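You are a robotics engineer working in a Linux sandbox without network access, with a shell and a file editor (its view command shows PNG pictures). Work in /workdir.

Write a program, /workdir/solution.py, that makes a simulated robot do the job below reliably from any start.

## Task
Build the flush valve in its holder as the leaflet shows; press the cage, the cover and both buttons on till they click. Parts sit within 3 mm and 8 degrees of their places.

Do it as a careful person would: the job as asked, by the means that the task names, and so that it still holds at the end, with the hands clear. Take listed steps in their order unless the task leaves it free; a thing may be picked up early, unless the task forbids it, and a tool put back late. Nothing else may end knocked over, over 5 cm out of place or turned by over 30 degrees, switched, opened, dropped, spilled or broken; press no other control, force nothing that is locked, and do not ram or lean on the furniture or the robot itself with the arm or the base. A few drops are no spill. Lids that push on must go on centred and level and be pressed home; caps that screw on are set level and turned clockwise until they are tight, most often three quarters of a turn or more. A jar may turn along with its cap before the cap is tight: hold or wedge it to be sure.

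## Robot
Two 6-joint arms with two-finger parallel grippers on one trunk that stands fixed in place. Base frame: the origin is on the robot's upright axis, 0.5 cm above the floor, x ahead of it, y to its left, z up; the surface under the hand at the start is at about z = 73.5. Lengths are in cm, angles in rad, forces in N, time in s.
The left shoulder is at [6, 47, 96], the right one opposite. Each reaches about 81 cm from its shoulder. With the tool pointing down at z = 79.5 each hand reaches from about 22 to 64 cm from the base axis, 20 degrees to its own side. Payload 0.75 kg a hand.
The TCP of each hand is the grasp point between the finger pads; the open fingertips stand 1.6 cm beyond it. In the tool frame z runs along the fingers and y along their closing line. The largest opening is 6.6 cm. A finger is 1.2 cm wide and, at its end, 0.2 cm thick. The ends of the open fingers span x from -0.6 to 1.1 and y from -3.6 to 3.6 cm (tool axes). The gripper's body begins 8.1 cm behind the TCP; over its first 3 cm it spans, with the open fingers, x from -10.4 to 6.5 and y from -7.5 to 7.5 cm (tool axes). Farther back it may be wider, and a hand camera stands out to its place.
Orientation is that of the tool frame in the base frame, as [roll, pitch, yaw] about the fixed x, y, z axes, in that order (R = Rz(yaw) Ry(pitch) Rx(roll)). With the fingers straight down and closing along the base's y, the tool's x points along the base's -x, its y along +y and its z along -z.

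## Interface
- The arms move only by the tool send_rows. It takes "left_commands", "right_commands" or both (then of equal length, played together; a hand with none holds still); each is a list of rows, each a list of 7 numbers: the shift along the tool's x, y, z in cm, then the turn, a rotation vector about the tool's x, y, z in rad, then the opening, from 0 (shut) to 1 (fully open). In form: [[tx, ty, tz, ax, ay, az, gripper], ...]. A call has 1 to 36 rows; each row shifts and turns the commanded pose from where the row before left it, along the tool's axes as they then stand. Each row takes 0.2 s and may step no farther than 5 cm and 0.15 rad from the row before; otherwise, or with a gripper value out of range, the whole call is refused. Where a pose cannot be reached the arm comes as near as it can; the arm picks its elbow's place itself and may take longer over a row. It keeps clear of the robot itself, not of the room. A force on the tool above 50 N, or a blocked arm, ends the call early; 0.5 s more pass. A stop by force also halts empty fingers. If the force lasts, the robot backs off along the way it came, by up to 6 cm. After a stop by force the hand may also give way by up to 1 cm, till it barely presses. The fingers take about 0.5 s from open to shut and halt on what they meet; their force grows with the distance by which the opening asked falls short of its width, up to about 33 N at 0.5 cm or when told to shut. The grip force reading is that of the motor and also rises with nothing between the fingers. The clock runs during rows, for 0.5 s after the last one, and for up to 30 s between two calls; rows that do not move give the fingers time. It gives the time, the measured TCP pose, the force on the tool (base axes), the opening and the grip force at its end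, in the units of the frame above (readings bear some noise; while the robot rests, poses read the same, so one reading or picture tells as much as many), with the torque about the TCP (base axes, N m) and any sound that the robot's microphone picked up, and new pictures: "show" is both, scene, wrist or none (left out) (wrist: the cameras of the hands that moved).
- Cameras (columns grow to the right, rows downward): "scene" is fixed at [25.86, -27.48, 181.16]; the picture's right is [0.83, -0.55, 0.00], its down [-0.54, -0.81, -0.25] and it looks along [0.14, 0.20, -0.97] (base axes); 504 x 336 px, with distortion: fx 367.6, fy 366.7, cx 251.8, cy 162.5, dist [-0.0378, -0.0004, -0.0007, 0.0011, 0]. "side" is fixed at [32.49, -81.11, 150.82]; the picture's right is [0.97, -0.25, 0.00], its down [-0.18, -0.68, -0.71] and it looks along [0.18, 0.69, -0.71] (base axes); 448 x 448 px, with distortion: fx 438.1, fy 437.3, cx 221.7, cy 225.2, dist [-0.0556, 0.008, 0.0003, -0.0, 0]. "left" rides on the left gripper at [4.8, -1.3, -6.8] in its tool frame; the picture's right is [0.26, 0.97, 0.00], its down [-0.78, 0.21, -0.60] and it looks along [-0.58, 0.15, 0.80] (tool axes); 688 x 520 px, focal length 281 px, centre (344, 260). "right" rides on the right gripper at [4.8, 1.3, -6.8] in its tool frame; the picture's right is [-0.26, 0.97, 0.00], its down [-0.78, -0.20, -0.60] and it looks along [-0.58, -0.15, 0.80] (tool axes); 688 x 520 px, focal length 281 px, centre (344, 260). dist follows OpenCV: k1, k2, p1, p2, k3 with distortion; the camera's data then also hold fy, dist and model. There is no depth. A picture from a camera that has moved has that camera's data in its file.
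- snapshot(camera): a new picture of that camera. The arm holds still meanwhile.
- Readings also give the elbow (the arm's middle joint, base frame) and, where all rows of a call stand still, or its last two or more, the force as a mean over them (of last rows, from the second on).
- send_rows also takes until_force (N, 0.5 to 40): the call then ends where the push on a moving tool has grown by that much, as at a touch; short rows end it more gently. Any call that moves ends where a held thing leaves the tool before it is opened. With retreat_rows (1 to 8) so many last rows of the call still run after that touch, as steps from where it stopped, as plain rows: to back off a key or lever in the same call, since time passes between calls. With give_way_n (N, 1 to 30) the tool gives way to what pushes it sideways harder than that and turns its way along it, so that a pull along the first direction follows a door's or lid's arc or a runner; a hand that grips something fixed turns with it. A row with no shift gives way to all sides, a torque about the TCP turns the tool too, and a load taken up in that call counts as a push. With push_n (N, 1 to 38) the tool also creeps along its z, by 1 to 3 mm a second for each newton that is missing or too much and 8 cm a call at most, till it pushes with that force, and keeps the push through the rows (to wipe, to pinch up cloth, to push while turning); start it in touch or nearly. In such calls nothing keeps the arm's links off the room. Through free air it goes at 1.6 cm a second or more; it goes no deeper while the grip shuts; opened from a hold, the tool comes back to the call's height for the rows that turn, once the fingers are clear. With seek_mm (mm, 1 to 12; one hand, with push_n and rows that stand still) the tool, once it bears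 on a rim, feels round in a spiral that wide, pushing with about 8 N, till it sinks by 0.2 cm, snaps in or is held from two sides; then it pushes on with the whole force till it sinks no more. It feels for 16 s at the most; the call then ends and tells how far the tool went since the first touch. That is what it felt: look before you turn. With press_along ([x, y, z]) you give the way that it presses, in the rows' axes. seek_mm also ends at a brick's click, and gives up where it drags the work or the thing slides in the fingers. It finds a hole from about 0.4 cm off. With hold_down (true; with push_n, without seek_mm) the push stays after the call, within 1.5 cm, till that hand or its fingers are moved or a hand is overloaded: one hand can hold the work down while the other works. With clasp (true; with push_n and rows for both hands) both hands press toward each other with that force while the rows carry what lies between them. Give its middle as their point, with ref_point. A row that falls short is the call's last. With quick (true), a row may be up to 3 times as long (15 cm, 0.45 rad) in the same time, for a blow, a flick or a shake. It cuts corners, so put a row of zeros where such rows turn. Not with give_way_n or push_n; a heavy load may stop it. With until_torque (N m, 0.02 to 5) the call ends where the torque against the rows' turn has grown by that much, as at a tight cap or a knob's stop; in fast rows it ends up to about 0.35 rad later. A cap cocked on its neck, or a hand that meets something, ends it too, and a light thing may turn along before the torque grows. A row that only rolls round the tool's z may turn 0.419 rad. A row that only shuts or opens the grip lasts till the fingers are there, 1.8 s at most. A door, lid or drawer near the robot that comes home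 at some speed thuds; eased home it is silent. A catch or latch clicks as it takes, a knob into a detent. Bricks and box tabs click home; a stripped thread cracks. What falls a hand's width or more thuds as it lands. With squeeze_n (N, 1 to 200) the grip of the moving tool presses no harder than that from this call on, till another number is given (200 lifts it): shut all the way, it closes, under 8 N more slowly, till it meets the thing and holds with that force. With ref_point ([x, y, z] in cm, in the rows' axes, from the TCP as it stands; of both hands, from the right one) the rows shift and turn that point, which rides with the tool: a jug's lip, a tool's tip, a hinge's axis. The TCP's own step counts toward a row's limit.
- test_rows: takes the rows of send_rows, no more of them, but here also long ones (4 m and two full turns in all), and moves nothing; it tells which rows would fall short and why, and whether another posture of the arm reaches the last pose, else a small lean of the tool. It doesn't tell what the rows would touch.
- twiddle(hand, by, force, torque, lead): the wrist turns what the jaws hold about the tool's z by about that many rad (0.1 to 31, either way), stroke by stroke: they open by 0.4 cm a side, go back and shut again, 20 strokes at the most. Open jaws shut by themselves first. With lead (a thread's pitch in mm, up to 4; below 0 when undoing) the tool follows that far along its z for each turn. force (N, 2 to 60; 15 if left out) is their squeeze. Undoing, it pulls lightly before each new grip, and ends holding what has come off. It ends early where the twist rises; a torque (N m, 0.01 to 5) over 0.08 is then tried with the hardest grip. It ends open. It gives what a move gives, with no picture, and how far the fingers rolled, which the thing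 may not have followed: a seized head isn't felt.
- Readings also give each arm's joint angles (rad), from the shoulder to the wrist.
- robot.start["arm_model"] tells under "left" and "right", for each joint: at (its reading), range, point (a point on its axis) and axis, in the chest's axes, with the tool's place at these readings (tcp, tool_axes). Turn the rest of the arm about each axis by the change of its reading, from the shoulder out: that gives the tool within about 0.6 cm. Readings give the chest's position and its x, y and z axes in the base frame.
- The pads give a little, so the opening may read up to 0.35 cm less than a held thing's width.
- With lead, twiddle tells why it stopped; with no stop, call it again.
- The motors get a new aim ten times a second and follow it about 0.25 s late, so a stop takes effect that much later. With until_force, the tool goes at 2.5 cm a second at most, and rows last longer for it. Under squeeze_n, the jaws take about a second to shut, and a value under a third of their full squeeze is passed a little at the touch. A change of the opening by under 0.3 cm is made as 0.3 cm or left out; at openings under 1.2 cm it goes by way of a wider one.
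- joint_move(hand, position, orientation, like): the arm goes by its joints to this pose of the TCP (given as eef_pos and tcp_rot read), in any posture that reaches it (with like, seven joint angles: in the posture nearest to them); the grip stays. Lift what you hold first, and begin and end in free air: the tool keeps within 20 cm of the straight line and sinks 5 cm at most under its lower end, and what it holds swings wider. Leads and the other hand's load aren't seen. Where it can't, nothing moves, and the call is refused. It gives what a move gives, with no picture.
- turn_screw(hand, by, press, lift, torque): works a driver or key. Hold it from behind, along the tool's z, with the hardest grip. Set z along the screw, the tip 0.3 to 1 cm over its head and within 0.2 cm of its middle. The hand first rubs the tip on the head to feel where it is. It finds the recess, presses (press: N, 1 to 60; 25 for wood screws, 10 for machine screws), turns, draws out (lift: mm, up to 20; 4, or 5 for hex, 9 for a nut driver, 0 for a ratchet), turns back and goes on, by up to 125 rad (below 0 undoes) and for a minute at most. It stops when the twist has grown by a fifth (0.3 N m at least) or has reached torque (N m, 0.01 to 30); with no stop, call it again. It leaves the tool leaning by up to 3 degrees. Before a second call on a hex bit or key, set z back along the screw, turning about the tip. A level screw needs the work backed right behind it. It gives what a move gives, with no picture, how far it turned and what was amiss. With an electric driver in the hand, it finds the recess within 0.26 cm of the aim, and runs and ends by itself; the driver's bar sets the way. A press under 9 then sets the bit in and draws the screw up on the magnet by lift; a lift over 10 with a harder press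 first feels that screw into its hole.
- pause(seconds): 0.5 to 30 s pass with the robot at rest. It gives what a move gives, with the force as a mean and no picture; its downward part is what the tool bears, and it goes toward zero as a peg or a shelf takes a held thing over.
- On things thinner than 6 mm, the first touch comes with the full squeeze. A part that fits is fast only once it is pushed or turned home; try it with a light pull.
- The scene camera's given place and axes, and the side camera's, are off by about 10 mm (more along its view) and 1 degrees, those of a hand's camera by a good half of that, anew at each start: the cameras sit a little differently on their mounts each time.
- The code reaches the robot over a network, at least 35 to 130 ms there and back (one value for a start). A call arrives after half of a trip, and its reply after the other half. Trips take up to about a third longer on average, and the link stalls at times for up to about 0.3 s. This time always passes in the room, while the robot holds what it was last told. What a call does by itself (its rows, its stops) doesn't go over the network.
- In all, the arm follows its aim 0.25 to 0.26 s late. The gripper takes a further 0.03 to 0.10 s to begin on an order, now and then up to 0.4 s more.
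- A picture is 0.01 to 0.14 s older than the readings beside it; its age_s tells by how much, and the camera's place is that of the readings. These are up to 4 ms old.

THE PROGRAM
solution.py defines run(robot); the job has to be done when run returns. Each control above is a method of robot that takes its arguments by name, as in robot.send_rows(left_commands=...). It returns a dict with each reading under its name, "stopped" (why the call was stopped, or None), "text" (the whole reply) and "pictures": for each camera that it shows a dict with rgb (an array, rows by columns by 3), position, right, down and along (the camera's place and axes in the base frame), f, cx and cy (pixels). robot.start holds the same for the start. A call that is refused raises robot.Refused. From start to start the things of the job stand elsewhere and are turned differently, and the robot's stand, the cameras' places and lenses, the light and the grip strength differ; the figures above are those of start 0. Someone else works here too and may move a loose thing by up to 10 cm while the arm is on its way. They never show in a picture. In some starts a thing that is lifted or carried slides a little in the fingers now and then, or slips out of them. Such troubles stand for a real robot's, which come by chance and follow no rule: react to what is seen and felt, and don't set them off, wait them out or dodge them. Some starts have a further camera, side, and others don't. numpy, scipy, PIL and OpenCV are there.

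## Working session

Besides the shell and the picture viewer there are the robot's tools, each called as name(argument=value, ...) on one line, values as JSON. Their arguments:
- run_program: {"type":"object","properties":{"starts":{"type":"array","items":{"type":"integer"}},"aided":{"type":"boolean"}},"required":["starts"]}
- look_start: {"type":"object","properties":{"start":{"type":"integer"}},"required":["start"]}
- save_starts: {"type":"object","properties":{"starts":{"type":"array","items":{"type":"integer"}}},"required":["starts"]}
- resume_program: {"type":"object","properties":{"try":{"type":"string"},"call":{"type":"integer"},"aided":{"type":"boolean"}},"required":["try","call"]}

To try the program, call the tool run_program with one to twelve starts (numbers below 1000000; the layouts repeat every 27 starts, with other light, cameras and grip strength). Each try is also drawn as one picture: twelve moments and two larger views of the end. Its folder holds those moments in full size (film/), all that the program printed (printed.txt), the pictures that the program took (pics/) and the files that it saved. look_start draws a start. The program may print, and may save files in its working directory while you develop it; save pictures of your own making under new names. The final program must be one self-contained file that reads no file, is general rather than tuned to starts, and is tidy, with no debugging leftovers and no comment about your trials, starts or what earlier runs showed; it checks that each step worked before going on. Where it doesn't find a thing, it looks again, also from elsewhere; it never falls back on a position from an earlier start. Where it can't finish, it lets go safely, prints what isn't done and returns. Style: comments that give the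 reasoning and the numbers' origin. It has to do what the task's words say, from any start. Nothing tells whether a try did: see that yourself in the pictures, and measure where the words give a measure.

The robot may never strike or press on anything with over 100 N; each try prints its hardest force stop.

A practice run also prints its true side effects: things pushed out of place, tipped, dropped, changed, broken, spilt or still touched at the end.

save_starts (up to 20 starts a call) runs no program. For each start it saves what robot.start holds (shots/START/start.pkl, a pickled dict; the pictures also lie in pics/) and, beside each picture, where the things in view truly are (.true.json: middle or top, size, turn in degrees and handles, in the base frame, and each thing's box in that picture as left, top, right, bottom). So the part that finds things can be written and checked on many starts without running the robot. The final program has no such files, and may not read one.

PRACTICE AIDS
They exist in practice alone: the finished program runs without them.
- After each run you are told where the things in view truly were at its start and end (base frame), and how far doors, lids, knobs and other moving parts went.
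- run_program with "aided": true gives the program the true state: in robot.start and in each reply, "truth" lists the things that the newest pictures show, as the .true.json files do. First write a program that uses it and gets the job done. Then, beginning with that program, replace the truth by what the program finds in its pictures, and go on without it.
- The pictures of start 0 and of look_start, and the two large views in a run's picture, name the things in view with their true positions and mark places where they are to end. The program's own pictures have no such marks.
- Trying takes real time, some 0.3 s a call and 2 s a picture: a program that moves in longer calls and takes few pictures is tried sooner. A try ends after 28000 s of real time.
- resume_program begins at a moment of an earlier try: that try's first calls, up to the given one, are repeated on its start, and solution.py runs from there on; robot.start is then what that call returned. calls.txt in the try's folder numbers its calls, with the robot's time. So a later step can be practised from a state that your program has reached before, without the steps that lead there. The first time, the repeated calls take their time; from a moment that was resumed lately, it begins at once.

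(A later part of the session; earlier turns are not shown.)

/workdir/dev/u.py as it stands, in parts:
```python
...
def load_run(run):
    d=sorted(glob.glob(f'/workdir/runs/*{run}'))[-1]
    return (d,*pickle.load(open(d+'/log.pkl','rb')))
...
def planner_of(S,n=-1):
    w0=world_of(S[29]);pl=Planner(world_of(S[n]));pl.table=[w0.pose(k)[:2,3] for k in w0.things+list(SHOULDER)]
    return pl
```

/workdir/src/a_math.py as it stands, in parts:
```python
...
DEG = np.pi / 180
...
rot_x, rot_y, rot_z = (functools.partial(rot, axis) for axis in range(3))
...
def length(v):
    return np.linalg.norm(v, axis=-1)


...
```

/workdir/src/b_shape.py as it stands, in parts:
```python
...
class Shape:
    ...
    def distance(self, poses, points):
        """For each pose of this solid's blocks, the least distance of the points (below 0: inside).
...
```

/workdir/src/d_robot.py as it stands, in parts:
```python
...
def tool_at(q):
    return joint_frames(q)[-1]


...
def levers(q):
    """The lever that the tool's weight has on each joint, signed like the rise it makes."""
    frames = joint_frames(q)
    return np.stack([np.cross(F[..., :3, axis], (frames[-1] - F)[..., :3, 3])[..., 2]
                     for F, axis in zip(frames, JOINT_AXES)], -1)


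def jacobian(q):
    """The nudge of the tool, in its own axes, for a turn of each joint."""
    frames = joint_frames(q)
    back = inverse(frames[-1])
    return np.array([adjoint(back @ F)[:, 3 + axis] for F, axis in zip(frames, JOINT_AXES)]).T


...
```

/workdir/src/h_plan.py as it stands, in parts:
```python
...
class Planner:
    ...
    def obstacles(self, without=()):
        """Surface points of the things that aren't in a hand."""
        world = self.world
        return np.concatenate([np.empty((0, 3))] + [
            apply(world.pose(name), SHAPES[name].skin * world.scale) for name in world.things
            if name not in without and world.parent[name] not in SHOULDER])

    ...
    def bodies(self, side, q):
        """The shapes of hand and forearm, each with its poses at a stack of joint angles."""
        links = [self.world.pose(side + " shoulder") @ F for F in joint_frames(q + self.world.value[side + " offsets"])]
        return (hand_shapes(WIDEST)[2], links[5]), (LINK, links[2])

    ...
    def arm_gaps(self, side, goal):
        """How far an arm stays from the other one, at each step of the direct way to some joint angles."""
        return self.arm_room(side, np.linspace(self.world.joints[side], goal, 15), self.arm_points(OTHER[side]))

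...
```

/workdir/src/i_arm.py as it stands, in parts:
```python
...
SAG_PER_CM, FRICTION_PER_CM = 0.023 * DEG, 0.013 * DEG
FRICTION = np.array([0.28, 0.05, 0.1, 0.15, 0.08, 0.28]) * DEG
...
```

```bash
cd /workdir && cat > /tmp/t22.py <<'E'
from u import *
from i_arm import *
data=pickle.load(open('/tmp/aims.pkl','rb'));X=[];UU=[];Q=[]
for key,rec in data.items():
    for n,A,q0,q,big in rec:
        if len(A)<9 or big<2: continue
        fr=FRICTION+FRICTION_PER_CM*np.abs(levers(q));lean=np.zeros(6)
        for a,b in zip(A,A[1:]): lean=np.clip(lean+(b-a)/fr,-1,1)
        u=A[-1]-q-SAG_PER_CM*levers(q)-lean*fr;R=rot_z(-q[0])@tool_at(q)[:3,:3];x=jacobian(q)@u
        X.append(np.r_[R@x[:3],R@x[3:]/DEG]);UU.append(u/DEG);Q.append(q/DEG)
X,UU,Q=map(np.array,(X,UU,Q));print(X.mean(0),X.std(0),np.percentile(length(X[:,:3]),[50,90,99,100]),np.percentile(length(X[:,3:]),[50,90,99,100]))
for lo,hi in ((0,45),(45,55),(55,70),(70,90),(90,180)):
    k=(Q[:,2]>lo)&(Q[:,2]<hi);print(lo,k.sum(),UU[k].mean(0),UU[k].std(0),X[k].mean(0)[:3],X[k].std(0)[:3])
E
dev/py /tmp/t22.py; grep -A150 "== funnel" runs/025_start165/log.txt | grep -E "settle|plan|error|SETB" | head -30 | cut -c1-130
```

```text
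[-0.02  0.    0.01  0.    0.01 -0.02] [0.15 0.15 0.21 0.24 0.3  0.2 ] [0.24 0.44 0.72 0.99] [0.36 0.62 0.99 1.56]
0 5 [-0.04  0.01  0.12 -0.3   0.33  0.27] [0.26 0.1  0.28 0.36 0.18 0.31] [-0.11 -0.11 -0.11] [0.1  0.25 0.16]
45 75 [-0.02 -0.06  0.03  0.    0.17  0.04] [0.18 0.42 0.84 0.29 0.45 0.34] [-0.05 -0.02  0.01] [0.19 0.19 0.29]
55 286 [ 0.01 -0.06 -0.05 -0.02  0.11  0.04] [0.16 0.31 0.58 0.31 0.35 0.35] [-0.01  0.01  0.07] [0.17 0.16 0.24]
70 185 [ 0.   -0.06 -0.02 -0.01  0.04  0.  ] [0.18 0.26 0.48 0.31 0.3  0.37] [-0.   -0.    0.07] [0.16 0.17 0.19]
90 551 [-0.01 -0.02  0.14  0.02 -0.06  0.  ] [0.37 0.29 0.32 0.35 0.31 0.5 ] [-0.03 -0.   -0.05] [0.14 0.14 0.16]
530 plan funnel right tilt 40 stops 0 costs 0.14 0.99
534 settle 1 [1. 0.8 -0.2] [0. -0.1 -0.3] drift [-0.5 -0.3 0.3 -0.6 -0.2 -0.7]
536 settle 0 [0.8 0.1 1.5] [-0.1 -0.1 -0.1] drift [-0.5 -0.3 0.2 -0.6 -0.1 -0.8]
543 error [6.7 8.4 45.3 1.5 -0.1 0. ] [6.6 8.1 45.3 1.8 -0.1 0. ]
551 error [3.4 -0.8 16.7 -0.6 -0.5 -0. ] [3.5 -1. 16.8 -1. -1. -0. ]
555 settle 3 [-2. -2.5 -5.8] [-0.3 0.7 0.2] drift [-0. -1. 1. 0. -1. -0.7]
564 error [-1. 0.8 20.9 -0. 0.1 0. ] [-1.3 1. 20.9 0.2 0.1 -0. ]
572 error [-0.3 -1.4 18.6 -0.4 0.1 0. ] [-0.3 -1.1 18.8 -0.4 -0. -0. ]
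576 settle 3 [-2.4 -2.8 -7.5] [-0.3 -0.1 0.1] drift [-0.1 -1. 1. 0. -1. -0.9]
584 error [-0.6 4.7 18.3 0.9 -0. 0. ] [-0.7 4.8 18.4 0.7 -0.3 0. ]
592 error [0.2 0.9 19.7 0. -0.2 0. ] [0.4 0.6 19.6 0.1 -0.3 0. ]
596 settle 3 [-4.2 -1.8 -9.5] [-0.2 1.5 0.1] drift [-0.1 -0.8 1. 0. -1. -0.7]
613 error [0.3 5.4 32.4 1.2 -0.1 0. ] [0.2 5.8 32.5 1.6 0.1 -0. ]
628 error [-0.3 -1.1 10.4 -1.1 -0.1 -0. ] [-0. -1. 9.9 -1.5 -0.6 -0. ]
628 settle 0 [0.8 0.5 -0. ] [-0.1 -1.6 -0.1] drift [-0. -0.9 1. 0.1 -1. -0.8]
634 error [-0.3 7. 18.3 1.4 0.3 -0. ] [-0.4 6.9 18.6 1.3 0.2 -0. ]
642 error [-0.5 0.4 20.2 -0. 0.1 0. ] [-0.4 0.4 19.5 0.2 -0. 0. ]
646 settle 3 [-2. -2.5 -4. ] [-0.2 0.3 0.1] drift [0.1 -1. 1. -0. -1. -0.6]
663 error [-2.3 5.1 24.7 1.3 0.3 -0. ] [-2.5 5.1 24.9 1.3 0.2 -0. ]
674 error [-0.5 0.3 32.1 -0.1 -0.2 -0. ] [-0.5 0.2 32.2 -0.1 -0.2 -0. ]
678 settle 3 [-1.6 -1. -3.6] [-0.1 0.4 -0. ] drift [0. -1. 1. -0. -1. -0.8]
```

```bash
cd /workdir && cat > /tmp/t23.py <<'E'
from u import *
from i_arm import *
data=pickle.load(open('/tmp/aims.pkl','rb'));run,h=sys.argv[1:3];a,b=map(int,sys.argv[3:5])
d,S,C=load_run(run)
for n,A,q0,q,big in data[run,h]:
    if a<=n<=b:
        r=C[n-1][3];print(n,len(A)-1,(q/DEG).round(1),((A[-1]-q-SAG_PER_CM*levers(q))/DEG).round(1),tool_at(q)[:3,3].round(1),(tool_at(A[-1])-tool_at(q))[:3,3].round(1),r[h+'_force'])
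print((FRICTION+FRICTION_PER_CM*np.abs(levers(q)))/DEG)
for s in S:
    if a<=s['call']<=b:
        pl=planner_of(S,s['n']);w=pl.world
        print(s['n'],[sh.distance(P,pl.obstacles()) for sh,P in pl.bodies(h,w.joints[h][None])],pl.arm_gaps(h,w.joints[h])[0])
E
dev/py /tmp/t23.py 025_start165 right 538 578; grep -A420 "== funnel" runs/025_start165/log.txt | grep -E "settle|plan|error|SETB|==" | sed -n 30,70p | cut -c1-130
```

```text
538 6 [  20.8   23.8  121.7   56.2   48.6 -130.8] [-0.  -1.   0.9  0.1 -0.  -0.6] [ 28.4  24.1 -15.3] [0.1 0.1 1. ] [2.9, -0.6, -3.3]
541 21 [ 44.4  44.2  47.7   6.2  46.3 -10.1] [ 0.3  0.2  1.3  0.1 -0.3 -0.1] [47.8 49.   1.5] [-0.3  0.3  1.5] [-2.3, -2.9, 0.8]
544 5 [44.6 44.5 47.8  6.4 47.6 -9.6] [ 0.4 -0.7  2.2  0.3 -0.3 -0.3] [47.3 49.   0.8] [-0.5  0.2  1.9] [3.8, 3.3, 0.1]
545 7 [ 44.7  44.5  48.4   6.6  46.8 -10.1] [ 0.3 -1.8  2.9  0.2 -1.3 -0.6] [47.3 49.1  0.6] [-0.4  0.1  3. ] [8.0, 8.1, 0.9]
546 5 [44.7 44.6 48.9  6.2 46.6 -9.7] [ 0.3 -1.5  2.7  0.2 -0.9 -0.4] [47.2 49.   0.1] [-0.4  0.   2.6] [6.3, 6.5, 1.1]
547 5 [44.8 44.6 49.8  6.4 45.8 -9.9] [ 0.2 -1.3  2.9  0.5 -1.3 -1. ] [47.2 49.  -0.4] [-0.4  0.1  2.4] [5.8, 4.6, -0.2]
548 5 [ 44.8  44.6  50.2   6.5  45.5 -10.1] [ 0.2 -1.   3.1  0.4 -1.4 -0.9] [47.1 49.  -0.6] [-0.4  0.1  1.9] [3.6, 3.0, 1.9]
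549 4 [ 44.8  44.6  51.3   6.5  44.7 -10.5] [ 0.3 -0.7  2.2  0.3 -0.5 -0.6] [47.  48.9 -1.3] [-0.4  0.2  2. ] [3.5, 4.0, 1.0]
552 2 [ 44.7  44.6  51.9   7.5  43.  -11.4] [ 0.2 -1.9  2.5  0.3 -1.  -0.4] [47.2 49.2 -1.3] [-0.3  0.1  3.3] [5.8, 6.3, 0.3]
553 1 [ 44.8  44.3  52.1   7.3  42.3 -10.6] [ 0.3 -1.8  2.3  0.4 -0.6 -0.4] [47.2 49.3 -0.9] [-0.4  0.1  3.3] [7.3, 5.9, -0.6]
554 1 [ 44.9  44.3  52.1   7.7  42.6 -11. ] [ 0.3 -1.8  2.3  0.3 -0.9 -0.6] [47.  49.3 -0.9] [-0.3  0.2  3.3] [2.5, 2.8, -0.1]
555 1 [ 45.   44.2  52.2   7.   42.4 -10.6] [ 0.1 -1.7  2.1  0.5 -1.1 -0.4] [47.  49.3 -1. ] [-0.2  0.2  3.4] [2.6, 2.5, -0.9]
556 5 [ 45.   44.3  52.    7.7  41.9 -11.1] [-0.4 -1.7  2.7  0.4 -1.  -0.7] [47.1 49.6 -0.8] [ 0.2 -0.5  3. ] [3.7, 3.8, -0.5]
557 4 [ 44.9  44.2  52.2   7.3  43.6 -10.9] [-0.4 -1.3  1.9  0.2 -0.6 -0. ] [46.8 49.2 -1.2] [ 0.3 -0.4  3. ] [1.1, -0.1, -1.8]
558 5 [ 44.9  44.2  52.8   7.8  41.4 -10.9] [-0.4 -0.8  2.4  0.3 -0.7 -0.9] [47.  49.5 -1.1] [ 0.2 -0.4  2. ] [4.0, 3.9, 0.6]
559 5 [ 44.9  44.3  52.7   6.8  42.9 -10.3] [-0.4 -1.3  1.9  0.8 -0.6 -0.7] [46.9 49.  -1.5] [ 0.2 -0.2  2.9] [-0.1, 0.7, -1.0]
560 6 [ 44.9  44.3  53.    7.3  41.2 -10.6] [-0.3 -0.4  2.6  0.9 -1.  -1.3] [47.1 49.4 -1.3] [ 0.  -0.3  1.5] [3.0, 2.8, 1.5]
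561 5 [ 44.9  44.3  52.6   7.4  42.9 -10.8] [-0.4 -1.2  2.2  0.5 -0.8 -0.9] [46.9 49.2 -1.4] [ 0.2 -0.3  2.6] [-1.6, -1.7, -1.0]
562 3 [ 44.9  44.3  51.7   7.6  43.6 -11. ] [-0.4 -1.6  2.   0.5 -1.2 -0.6] [46.9 49.3 -0.9] [ 0.3 -0.2  3.4] [-2.2, -1.9, -1.5]
565 5 [ 44.9  44.2  49.1   7.1  44.6 -10.4] [-0.4 -1.7  1.9  0.4 -0.7 -0.4] [47.3 49.6  1. ] [ 0.2 -0.3  3.5] [-1.9, -2.3, -2.6]
566 5 [ 44.9  44.2  49.    6.9  45.9 -10.1] [-0.3 -2.   2.6  0.3 -0.9 -0.4] [47.1 49.4  0.7] [ 0.  -0.4  3.3] [6.3, 6.2, 0.4]
567 6 [ 44.9  44.1  49.5   7.   46.  -10.2] [-0.1 -1.1  2.6 -0.  -0.9 -0.3] [47.  49.3  0.4] [-0.1 -0.2  2.2] [1.7, 1.4, 0.0]
568 5 [ 44.9  44.1  50.9   6.9  44.5 -10.6] [ 0.2 -0.8  2.3  0.3 -0.6 -0.6] [47.  49.2 -0.2] [-0.3  0.   2.1] [5.3, 4.4, 0.4]
569 5 [ 44.9  44.   52.    7.3  43.4 -10.5] [ 0.2 -0.3  2.1  0.3 -0.4 -0.3] [46.9 49.2 -0.8] [-0.3  0.1  1.6] [2.7, 2.5, 0.9]
570 5 [ 44.9  44.1  52.2   7.4  43.8 -10.7] [ 0.3  0.1  1.9 -0.2 -0.3 -0.1] [46.8 49.1 -1.1] [-0.3  0.1  1.1] [1.2, 1.0, 2.4]
573 2 [ 44.9  44.2  52.    7.3  42.3 -10.5] [-0.  -0.6  2.2  0.7 -0.7 -1.1] [47.1 49.4 -0.7] [-0.1 -0.   2. ] [1.5, 2.6, -0.5]
574 1 [ 44.9  44.2  52.    7.4  42.7 -11.1] [-0.2 -0.3  2.1  0.5 -0.6 -0.6] [47.  49.4 -0.8] [ 0.  -0.2  1.6] [-2.9, -1.9, 0.3]
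575 1 [ 44.9  44.2  52.1   7.5  42.4 -10.6] [-0.3 -0.1  2.   0.1 -0.9 -0.3] [47.1 49.4 -0.8] [ 0.2 -0.3  1.5] [-0.5, -1.5, 1.9]
576 1 [ 44.9  44.7  52.1   6.8  42.9 -10.4] [-0.2 -0.3  2.   0.5 -0.8 -0.9] [47.  49.2 -1.6] [ 0.1 -0.1  1.8] [-6.2, -5.9, -0.8]
577 3 [ 44.9  44.8  52.    8.   41.8 -11.6] [-0.2 -0.9  3.2  0.1 -1.6 -0.4] [47.1 49.6 -1.3] [ 0.  -0.3  1.8] [2.8, 2.4, 0.6]
578 5 [ 44.9  44.8  52.    7.3  43.3 -10.9] [-0.1 -1.6  2.5  0.2 -0.9 -0.3] [46.9 49.2 -1.7] [ 0.  -0.2  2.9] [3.2, 3.6, -1.1]
[0.28 0.37 0.52 0.16 0.11 0.28]
196 [array([9.92], dtype=float32), array([21.1], dtype=float32)] 20.503565
197 [array([4.01], dtype=float32), array([17.91], dtype=float32)] 6.170002
198 [array([4.], dtype=float32), array([17.92], dtype=float32)] 6.1586456
199 [array([1.88], dtype=float32), array([14.54], dtype=float32)] 4.9928284
200 [array([1.88], dtype=float32), array([14.53], dtype=float32)] 4.971039
201 [array([2.13], dtype=float32), array([14.65], dtype=float32)] 4.9098396
202 [array([2.15], dtype=float32), array([14.66], dtype=float32)] 4.9226823
203 [array([1.98], dtype=float32), array([14.51], dtype=float32)] 4.81971
204 [array([1.96], dtype=float32), array([14.52], dtype=float32)] 4.804661
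747 SETBACK funnel it doesn't go in
754 settle 3 [-0. -1.7 -1.2] [-0. -0. 0.1] drift [-0.4 -0.9 1. 0.3 -0.6 -1. ]
757 plan funnel left tilt 35 stops 0 costs 0.00 0.87
761 settle 0 [-0.6 0.4 -5.6] [0.1 0.4 -0.2] drift [0.1 -0.8 1. 0.2 -0.6 0.7]
766 settle 3 [-0.2 1. -0.7] [0.1 0.1 -0. ] drift [0.1 -0.9 1. 0.2 -0.9 0.8]
773 error [-4.9 -4.4 48.2 -0.8 1.7 0. ] [-5.4 -4.3 47.5 -0.8 2. 0. ]
780 error [2.6 1.3 19.2 0.2 -0.8 0. ] [2.6 1.4 19.5 0.4 -1. 0. ]
781 settle 1 [0.1 0.2 -2.8] [-0.2 -0.1 -0.4] drift [-0.1 -0.7 1. 0.3 -0.9 0.2]
786 error [-0.7 -0.7 0.4 -0. -0.5 -0. ] [-1.1 -0.7 1.2 0.7 -2.4 0. ]
792 error [-2.4 -0.9 1.2 0.1 0.2 -0. ] [-1.4 -0.2 0.4 0.4 0.3 -0. ]
796 == big button
796 plan big button left tilt 25 stops 0 costs 0.01 2.72
800 settle 0 [-0.5 0.7 -4.1] [-0.3 0.3 0.3] drift [-0.1 -0.5 1. 0.5 -0.5 0. ]
804 settle 2 [-0.8 0.5 -0.5] [-0.1 -0. 0.4] drift [-0.1 -0.7 1. 0.7 -0.8 -0. ]
811 error [0.9 -6.8 40.7 -1.6 0.3 0.1] [0.7 -6.1 41.3 -1. -0. 0. ]
818 error [-0.6 0.8 8.1 0.6 -0. 0. ] [-0.7 1. 7.8 0.6 0.3 -0.2]
822 settle 3 [-1.3 1.8 -1.3] [-0.4 0.4 0.2] drift [-0.2 -1. 1. 0.4 -0.5 -0. ]
827 error [-0.2 0.8 0.7 0.3 0.1 0.1] [-0.5 -0. 0.7 0.3 0.1 0. ]
833 error [0.3 1.3 0.9 0.5 -0.3 -0.1] [0.4 1.2 0.8 0.5 -0.4 0. ]
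837 plan press big button 0 40.00 [0.9 3. ]
851 settle 3 [0.4 -0.1 1.5] [-0.4 -0. 0.1] drift [-0.1 -0.7 1. -0.2 -0.8 0.9]
858 == small button
858 plan small button right askew 60.00 tilt 45.00 4.42 2.71
862 settle 1 [0.3 -1.4 -0.8] [-0. -0. -0.3] drift [-0.4 -0.5 1. 0.8 -0.2 -1. ]
865 settle 1 [-0.6 0.4 -0. ] [-0. -0. -1.1] drift [-0.3 -0.6 1. 1. -0.4 -1. ]
872 settle 1 [0.9 -1.6 -0.3] [-0. 0.3 0.3] drift [-0.4 -0.6 1. -0.2 -0.4 -0.8]
875 plan small button left tilt 40 stops 0 costs 0.03 2.79
880 plan small button left tilt 40 stops 0 costs 0.02 2.79
883 settle 0 [-0.3 0.8 -5. ] [0.2 -0. -0.1] drift [-0. -0.6 1. 0.1 -0.8 0.9]
885 settle 0 [0.3 0.6 -0.6] [0. -0.6 -0.1] drift [0. -0.5 0.8 0.3 -0.6 0.8]
892 error [4.1 -4.5 31.4 -0.4 -0. 0.3] [4.5 -3.9 31.9 0.2 -0.4 -0.6]
896 error [-0.4 0.9 16.4 -0.1 0. -0.1] [-0.3 1.3 16.6 -0.1 -0.1 -0.2]
900 settle 3 [-0. -0.6 3.2] [-0.2 -0.1 0.2] drift [-0.1 -0.7 0.8 -0. -0.4 0.7]
906 error [-0.4 -0.2 1. -0.1 -0. 0. ] [-0.2 -0.3 0.6 -0.3 2.8 0.2]
909 error [-0.3 -0.4 0.7 -0.1 2.8 0.3] [-0.1 -0.3 0.4 -0.2 2.9 0.5]
918 == funnel
918 == big button
918 == small button
```

```bash
cd /workdir && ls && wc -l src/*.py && cat src/i_arm.py
```

```text
bak
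dev
pics
runs
shots
solution.py
src
start0
   113 src/a_math.py
   167 src/b_shape.py
   203 src/c_view.py
   118 src/d_robot.py
   164 src/e_parts.py
   149 src/f_world.py
   349 src/g_sight.py
   294 src/h_plan.py
   223 src/i_arm.py
    82 src/j_scout.py
   238 src/k_fit.py
   291 src/l_job.py
  2391 total
from h_plan import *  #DEV


# ---------------------------------------------------------------------------
# Driving an arm. Its joints are soft and stick, so it is steered by joint.
# ---------------------------------------------------------------------------
# From moving the empty arm to and fro: a joint sags for each cm of its lever, and only
# turns once its aim leads by its friction, which also grows with the lever.
SAG_PER_CM, FRICTION_PER_CM = 0.023 * DEG, 0.013 * DEG
FRICTION = np.array([0.28, 0.05, 0.1, 0.15, 0.08, 0.28]) * DEG


class Setback(Exception):
    """A step didn't work out; the part in question is tried again from a fresh look."""


class Blocked(Setback):
    """A move can't be made; nothing has moved."""


class Arm:
    def __init__(self, robot, planner, arms, side):
        self.robot, self.planner, self.arms, self.side = robot, planner, arms, side
        self.world = world = planner.world
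        self.lost, self.opening, self.width, self.sight = False, 1.0, 0.0, None
        self.read(robot.start)
        self.forget_aim()
        self.mount = inverse(self.reading(robot.start, side)) @ Picture(robot.start["pictures"][side]).given
        # The description gives about 5 mm, more along the view, and half a degree.
        world.put(side + " camera", self.mount, spread((0.35, 0.35, 0.7), 0.4 * DEG), side)

    @property
    def q(self):
        return self.world.joints[self.side]

    @property
    def pose(self):
        return self.world.pose(self.side)

    @property
    def gap(self):
        return self.world.gap[self.side]

    @property
    def other(self):
        return self.arms[OTHER[self.side]]

    @property
    def held(self):
        return next((name for name in PARTS if self.world.parent[name] == self.side), None)

    @property
    def gripping(self):
        """Whether the fingers are still about as far apart as when they shut on the part."""
        return not self.lost and self.gap > max(self.width - 0.6, 0.6 * self.width)

    @staticmethod
    def reading(reply, side):
        return frame(reply[side + "_eef_pos"], Rotation.from_euler("xyz", reply[side + "_tcp_rot"]).as_matrix())

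    def read(self, reply):
        self.reply = reply
        if any(sound in str(reply.get("heard")) for sound in ("snap", "click")):
            self.world.clicked.add(self.world.in_work)
        for side, shoulder in SHOULDER.items():
            self.world.read_arm(side, joints_for(inverse(shoulder) @ self.reading(reply, side)),
                                reply[side + "_finger_gap"])

    def forget_aim(self):
        """Guesses the motors' aim from the joints; the next two trips through free air will correct it."""
        self.aim, self.unsure = self.q + SAG_PER_CM * levers(self.q), 2
        # lean: which way each joint bears against its friction (-1 to 1); drift: the lead left unexplained.
        self.lean, self.drift = np.zeros(6), np.zeros(6)

    def play(self, aims, **options):
        """Sends one row for each set of joint aims."""
        aims = np.clip(aims, *AIM_RANGE)
        for first in range(0, len(aims), 36):
            poses = tool_at(np.vstack([self.aim, aims[first:first + 36]]))
            rows = [[*offset(A, B).tolist(), self.opening] for A, B in zip(poses, poses[1:])]
            self.read(self.robot.send_rows(**{self.side + "_commands": rows}, **options))
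            self.aim = aims[first:first + 36][-1]
            if self.reply["stopped"] or "out of reach" in self.reply["text"]:
                self.forget_aim()
                self.lost |= "left the tool" in str(self.reply["stopped"])
                raise Setback(f"the {self.side} arm fell short ({self.reply['stopped'] or 'out of reach'})")

    def drive(self, path, pace):
        """Goes through joint aims at up to pace cm a row, easing in and out."""
        path = np.vstack([self.aim, path])
        knots = np.linspace(0, len(path) - 1, 4 * len(path))
        path = np.transpose([np.interp(knots, np.arange(len(path)), joint) for joint in path.T])
        poses = tool_at(path)
        steps = inverse(poses[:-1]) @ poses[1:]
        # Effort is counted in rows; 0.12 rad keeps a row inside the limit of 0.15.
        effort = np.r_[0, np.cumsum(1e-6 + np.max([length(steps[:, :3, 3]) / pace, length(rotvec_of(steps[:, :3, :3])) / 0.12,
                                                   np.abs(np.diff(path, axis=0)).max(1) / 0.22], 0))]
        count = int(np.ceil(effort[-1] + min(effort[-1], 2)))
        speed = np.minimum(3, np.minimum(np.arange(count) + 1, count - np.arange(count)))
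        marks = np.cumsum(speed) / speed.sum() * effort[-1]
        self.play(np.transpose([np.interp(marks, effort, joint) for joint in path.T]))

    def follow(self, path, pace, push=None, trip=False):
        """Brings the joints through these angles by aiming ahead of them.

        With push the tool is expected to touch something, and bears down with that many newtons.
        """
        path = np.vstack([self.q, path])
        sag, friction = SAG_PER_CM * levers(path), FRICTION + FRICTION_PER_CM * np.abs(levers(path))
        aims = path + sag + self.drift
        for k in range(1, len(path)):
            self.lean = np.clip(self.lean + 6 * (path[k] - path[k - 1]) / friction[k], -1, 1)
            aims[k] += self.lean * friction[k]
        if push:
            aims -= push * (adjoint(frame(-PAD)) @ jacobian(self.q))[:3].T @ self.pose[2, :3] / STIFFNESS
        self.drive(aims[1:], pace)
        if push is None:
            lead = self.aim - self.q - sag[-1]
            felt = np.clip((lead - self.drift + 4 * (self.q - path[0])) / friction[-1], -1, 1)
            self.lean = np.where(np.ptp(path, axis=0) < DEG, felt, self.lean)
            unexplained = lead - self.lean * friction[-1]
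            if trip and self.unsure:
                note("   aim", unexplained / DEG)  #DEV
                self.aim, self.drift, self.unsure = self.aim - unexplained, np.zeros(6), self.unsure - 1
            else:
                # Each move also has a scatter of its own, so only half of what is seen is put down to drift.
                # More than a degree is no drift but a touch, which must not grow into a push.
                self.drift = np.clip((self.drift + unexplained) / 2, -DEG, DEG)

    def joints_for(self, T):
        """The joints may go a little beyond the range that plans keep to, and stay as far out as they are."""
        q, leeway = self.world.joints_for(self.side, T), np.array([5, 1, 12, 5, 8, 5]) * DEG
        if np.any((q < np.minimum(LOWEST - leeway, self.q - DEG)) | (q > np.maximum(HIGHEST + leeway, self.q + DEG))):
            raise Blocked(f"the {self.side} arm can't reach there")
        return q

    def slide(self, T, pace=1.0, push=None):
        """Moves the tool in a straight line."""
        here = self.pose
        way = offset(here, T)
        shares = np.linspace(0, 1, 2 + int(length(way[:3]) / 0.3))[1:]
        self.follow(self.joints_for(np.array([here @ nudge(s * way) for s in shares])), pace, push)

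    def settle(self, T, point=PAD, within=0.1, tries=4):
        """Nudges the arm until a point of the tool frame is where the pose T puts it; height counts less."""
        for k in range(tries):
            miss = apply(T, point) - apply(self.pose, point)
            if length(miss * (1, 1, 0.3)) < within:
                break
            # Going back up a little would only turn the shoulder's great friction round.
            self.slide(raised(T, -np.clip(miss[2], 0, 2 * within)), 3.0)
        note("   settle", k, miss * 10, offset(self.pose, T)[3:] / DEG, "drift", self.drift / DEG)  #DEV

    def move_to(self, T, margin=10):
        """Goes through the air. The other arm, if idle, makes way when it is within margin of the goal."""
        q = self.joints_for(T)
        gaps = self.planner.arm_gaps(self.side, q)
        if margin and not self.other.held and (gaps.min() < 2.5 or gaps[-1] < margin):
            self.other.park()
        path = self.planner.way(self.side, q)
        if path is None:
            raise Blocked(f"the {self.side} arm's way is blocked")
        self.follow(path, 3.0 if self.held else 4.5, trip=True)

    def try_move(self, T, margin=10):
        """For moves that the job can do without; tells whether the arm went there."""
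        try:
            self.move_to(T, margin)
        except Blocked:
            return False
        return True

    def park(self):
        """Draws the hand back high before its own shoulder."""
        self.move_to(frame(SHOULDER[self.side][:3, 3] * (1, 0.9, 0) + (24, 0, 28), leaning(0, 5 * DEG)), margin=0)

    def set_gap(self, gap, **options):
        self.opening = float(np.clip(gap / WIDEST, 0, 1))
        self.play(np.array([self.aim]), **options)

    def look(self, search=False, fingers=False):
        """Takes a picture and learns what it can from it."""
        picture = Picture(self.robot.snapshot(camera=self.side)["pictures"][self.side])
        # The arm creeps on for a moment after a move; the picture's own place is the newest reading.
        tool = inverse(SHOULDER[self.side]) @ picture.given @ inverse(self.mount)
        self.world.read_arm(self.side, joints_for(tool), self.gap)
        self.sight = Sight(self.world, picture, self.side)
        self.sight.read(search, fingers)
        return self.sight

    def check_hold(self, shift, angle):
        """Sees how the held part sits; it may have slid between the pads and pivoted round their closing line.

        Gives False if it should be in plain view but can't be made out.
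        """
        world, name = self.world, self.held
        if not self.gripping:
            raise Setback("it has left the fingers")
        before = world.value[name]
        A = adjoint(inverse(before) @ frame(PAD))
        world.loosen(name, A @ spread((shift, shift / 3, shift), (angle / 2, angle, angle / 2)) @ A.T)
        sight = self.look()
        # Where it is hidden from this camera, the other one has to tell.
        if sight.fits[name].merit < 0.45 and sight.fits[name].amount > 30:
            world.put(name, before, A @ spread((0.3, 0.05, 0.3), (2 * DEG, 12 * DEG, 2 * DEG)) @ A.T, self.side)
            fit = sight.follow(name, [np.r_[A @ (x, 0, z, 0, pivot * DEG, 0), 0] for pivot in (0, -12, 12, -24, 24)
                                      for x, z in ((0, 0), (0, 0.6), (0.5, 0.2), (-0.5, 0.2))])
            note("refit in hand", fit.support, fit.surprise)  #DEV
            if fit.merit <= 0.4:
                return False
        change = offset(before, world.value[name]) / np.repeat([.1, DEG], 3)  #DEV
        if np.abs(change).max() > 1.2: note("in hand change", change, self.gap)  #DEV
        return True

    def shut(self, squeeze):
        self.set_gap(0, squeeze_n=squeeze)
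        self.width, self.lost = self.gap, False

    def let_go(self, parent):
        """Opens the fingers and backs the hand away; the part rides on parent from now on."""
        self.world.hand_over(self.held, parent)
        self.set_gap(self.width + 1.8)
        self.slide(backed_off(self.pose), 1.2)
```

```bash
cd /workdir && cat dev/build.py && cat dev/debug_tail.py && cat dev/lg && ls dev bak runs 2>/dev/null | head -100
```

```text
import glob,sys,re
final='final' in sys.argv
out=[]
for f in sorted(glob.glob('/workdir/src/*.py')):
    L=[l for l in open(f).read().split('\n') if not (l.endswith('#DEV') and (final or l.startswith('from ')))]
    out.append('\n'.join(L).strip('\n'))
s='\n\n\n'.join(out)+'\n'
if not final: s+=open('/workdir/dev/debug_tail.py').read()
for a in sys.argv[1:]:
    if a.endswith('.py'): s+=open(a).read()
open('/workdir/solution.py','w').write(s);compile(s,'solution.py','exec');print(len(s.split('\n')),'lines')


# ======================= development only =======================
import pickle, time, traceback, os, sys
np.set_printoptions(precision=2, suppress=True, linewidth=220)
LOG = []
STATE = dict(calls=0, t=0.0, pics=0, truth={})
T0 = time.time()
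def note(*a):
    LOG.append(" ".join((f"{STATE['calls']} " + ' '.join(str(np.round(x, 1)) if isinstance(x, np.ndarray) else f'{x:.2f}' if isinstance(x, (float, np.floating)) else str(x) for x in a)).replace("[ ", "[").split()))
class Spy:
    def __init__(s, robot): s.robot = robot; s.start = robot.start; s.Refused = robot.Refused
    def __getattr__(s, k):
        def f(**kw):
            STATE['calls'] += 1
            r = getattr(s.robot, k)(**kw)
            STATE['t'] = r.get('time_s', STATE['t'])
            for t in r.get('truth', []): STATE['truth'][t['name']] = t
            extra = {n: v for n, v in r.items() if v and not n.startswith(('left', 'right', 'chest')) and n not in ('text', 'time_s', 'truth', 'pictures', 'taken', 'stops so far')}
            if extra: note('   !!', extra)
            CALLS.append((STATE['calls'], k, kw, {n: v for n, v in r.items() if n not in ('pictures',)}))
            return r
        return f
CALLS = []
SIGHTS = []
def _snap(w): return {k: (v.copy() if hasattr(v, 'copy') else v) for k, v in w.__dict__.items()}
_review, _search = Sight.review, Sight.search
def review(self, *a, **k):
    before = _snap(self.world)
    out = _review(self, *a, **k)
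    n = len(SIGHTS)
    cv2.imwrite(f's{n:03d}.jpg', self.picture.rgb[:, :, ::-1], [cv2.IMWRITE_JPEG_QUALITY, 97, cv2.IMWRITE_JPEG_SAMPLING_FACTOR, cv2.IMWRITE_JPEG_SAMPLING_FACTOR_444])
    after = _snap(self.world); after.pop('cov')
    SIGHTS.append(dict(n=n, call=STATE['calls'], camera=self.camera, f=self.picture.f, centre=self.picture.centre, before=before, after=after, truth=dict(STATE['truth']),
                       pix={k: f._pixels()[0].astype(np.float32) for k, f in self.fits.items() if f.support}, sup={k: (f.support, f.surprise, f.amount) for k, f in self.fits.items() if f.support}))
    note(f'   #{n}', self.camera[0], len(self.seen), ' '.join(f"{k}:{f.support:.2f}/{f.surprise:.1f}" for k, f in self.fits.items() if f.support and f.amount > 30 and (f.merit < .4 or f.surprise > 4.5 or self.world.parent[k] in SHOULDER)))
    return out
def search(self, *a):
    m = set(self.world.missing); t = time.time(); _search(self, *a)
    if m - self.world.missing: note('   found', [(n, round(float(self.world.trust[n]), 2)) for n in m - self.world.missing], 'missing', len(self.world.missing) if len(self.world.missing) > 3 else self.world.missing, time.time() - t)
Sight.review, Sight.search = review, search
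_run = run
def run(robot):
    try:
        _run(Spy(robot))
    except Exception:
        note(traceback.format_exc()); print(traceback.format_exc()[-600:])
    note('sim', STATE['t'], 'real', time.time() - T0, 'pictures', len(SIGHTS))
    print(LOG[-1])
    open('log.txt', 'w').write('\n'.join(LOG) + '\n')
    pickle.dump((SIGHTS, CALLS), open('log.pkl', 'wb'))
#!/bin/bash
# lg RUN FROM TO [exclude regex]
awk -v a=$2 -v b=$3 '$1>=a && $1<=b' $(ls -d /workdir/runs/*$1 | tail -1)/log.txt | grep -Ev "${4:-zzzz}" | cut -c1-${W:-150}
bak:
src_011
src_015
src_016
src_018
src_020
src_022
src_023
src_024
src_026

dev:
ba.py
ba1.py
ba2.py
ba3.pkl
ba3.py
bafit.py
build.py
cal.py
clicks.py
debug_tail.py
ed.py
ends.py
entry.py
fing.py
gaps.py
kin0.pkl
kin1.pkl
kin1.py
kin2.py
kin3.py
kin4.pkl
kin7.pkl
lean.py
lg
mask.pkl
models.py
mont.py
oor.py
outs.py
py
refit.py
servo.py
skid.py
slips.py
stats.py
stiff.py
sv.py
tcal.py
tmark.py
tplan.py
tr
trec.py
tright.py
tspot.py
u.py
v1.py
x_base.py
x_cal.py
x_dither.py
x_drop.py
x_press.py
x_probe.py
x_until.py
zoom.py

runs:
002_start9
003_start9
004_start10
005_start10
005_start2
006_start10
007_start10
008_start10
009_start0
009_start10
009_start5
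010_start0
010_start1
010_start4
010_start7
011_start0
011_start10
011_start5
012_start0
013_start0
013_start10
014_start10
015_start0
015_start10
015_start2
015_start5
015_start6
016_start28
016_start3
016_start31
016_start34
016_start35
```

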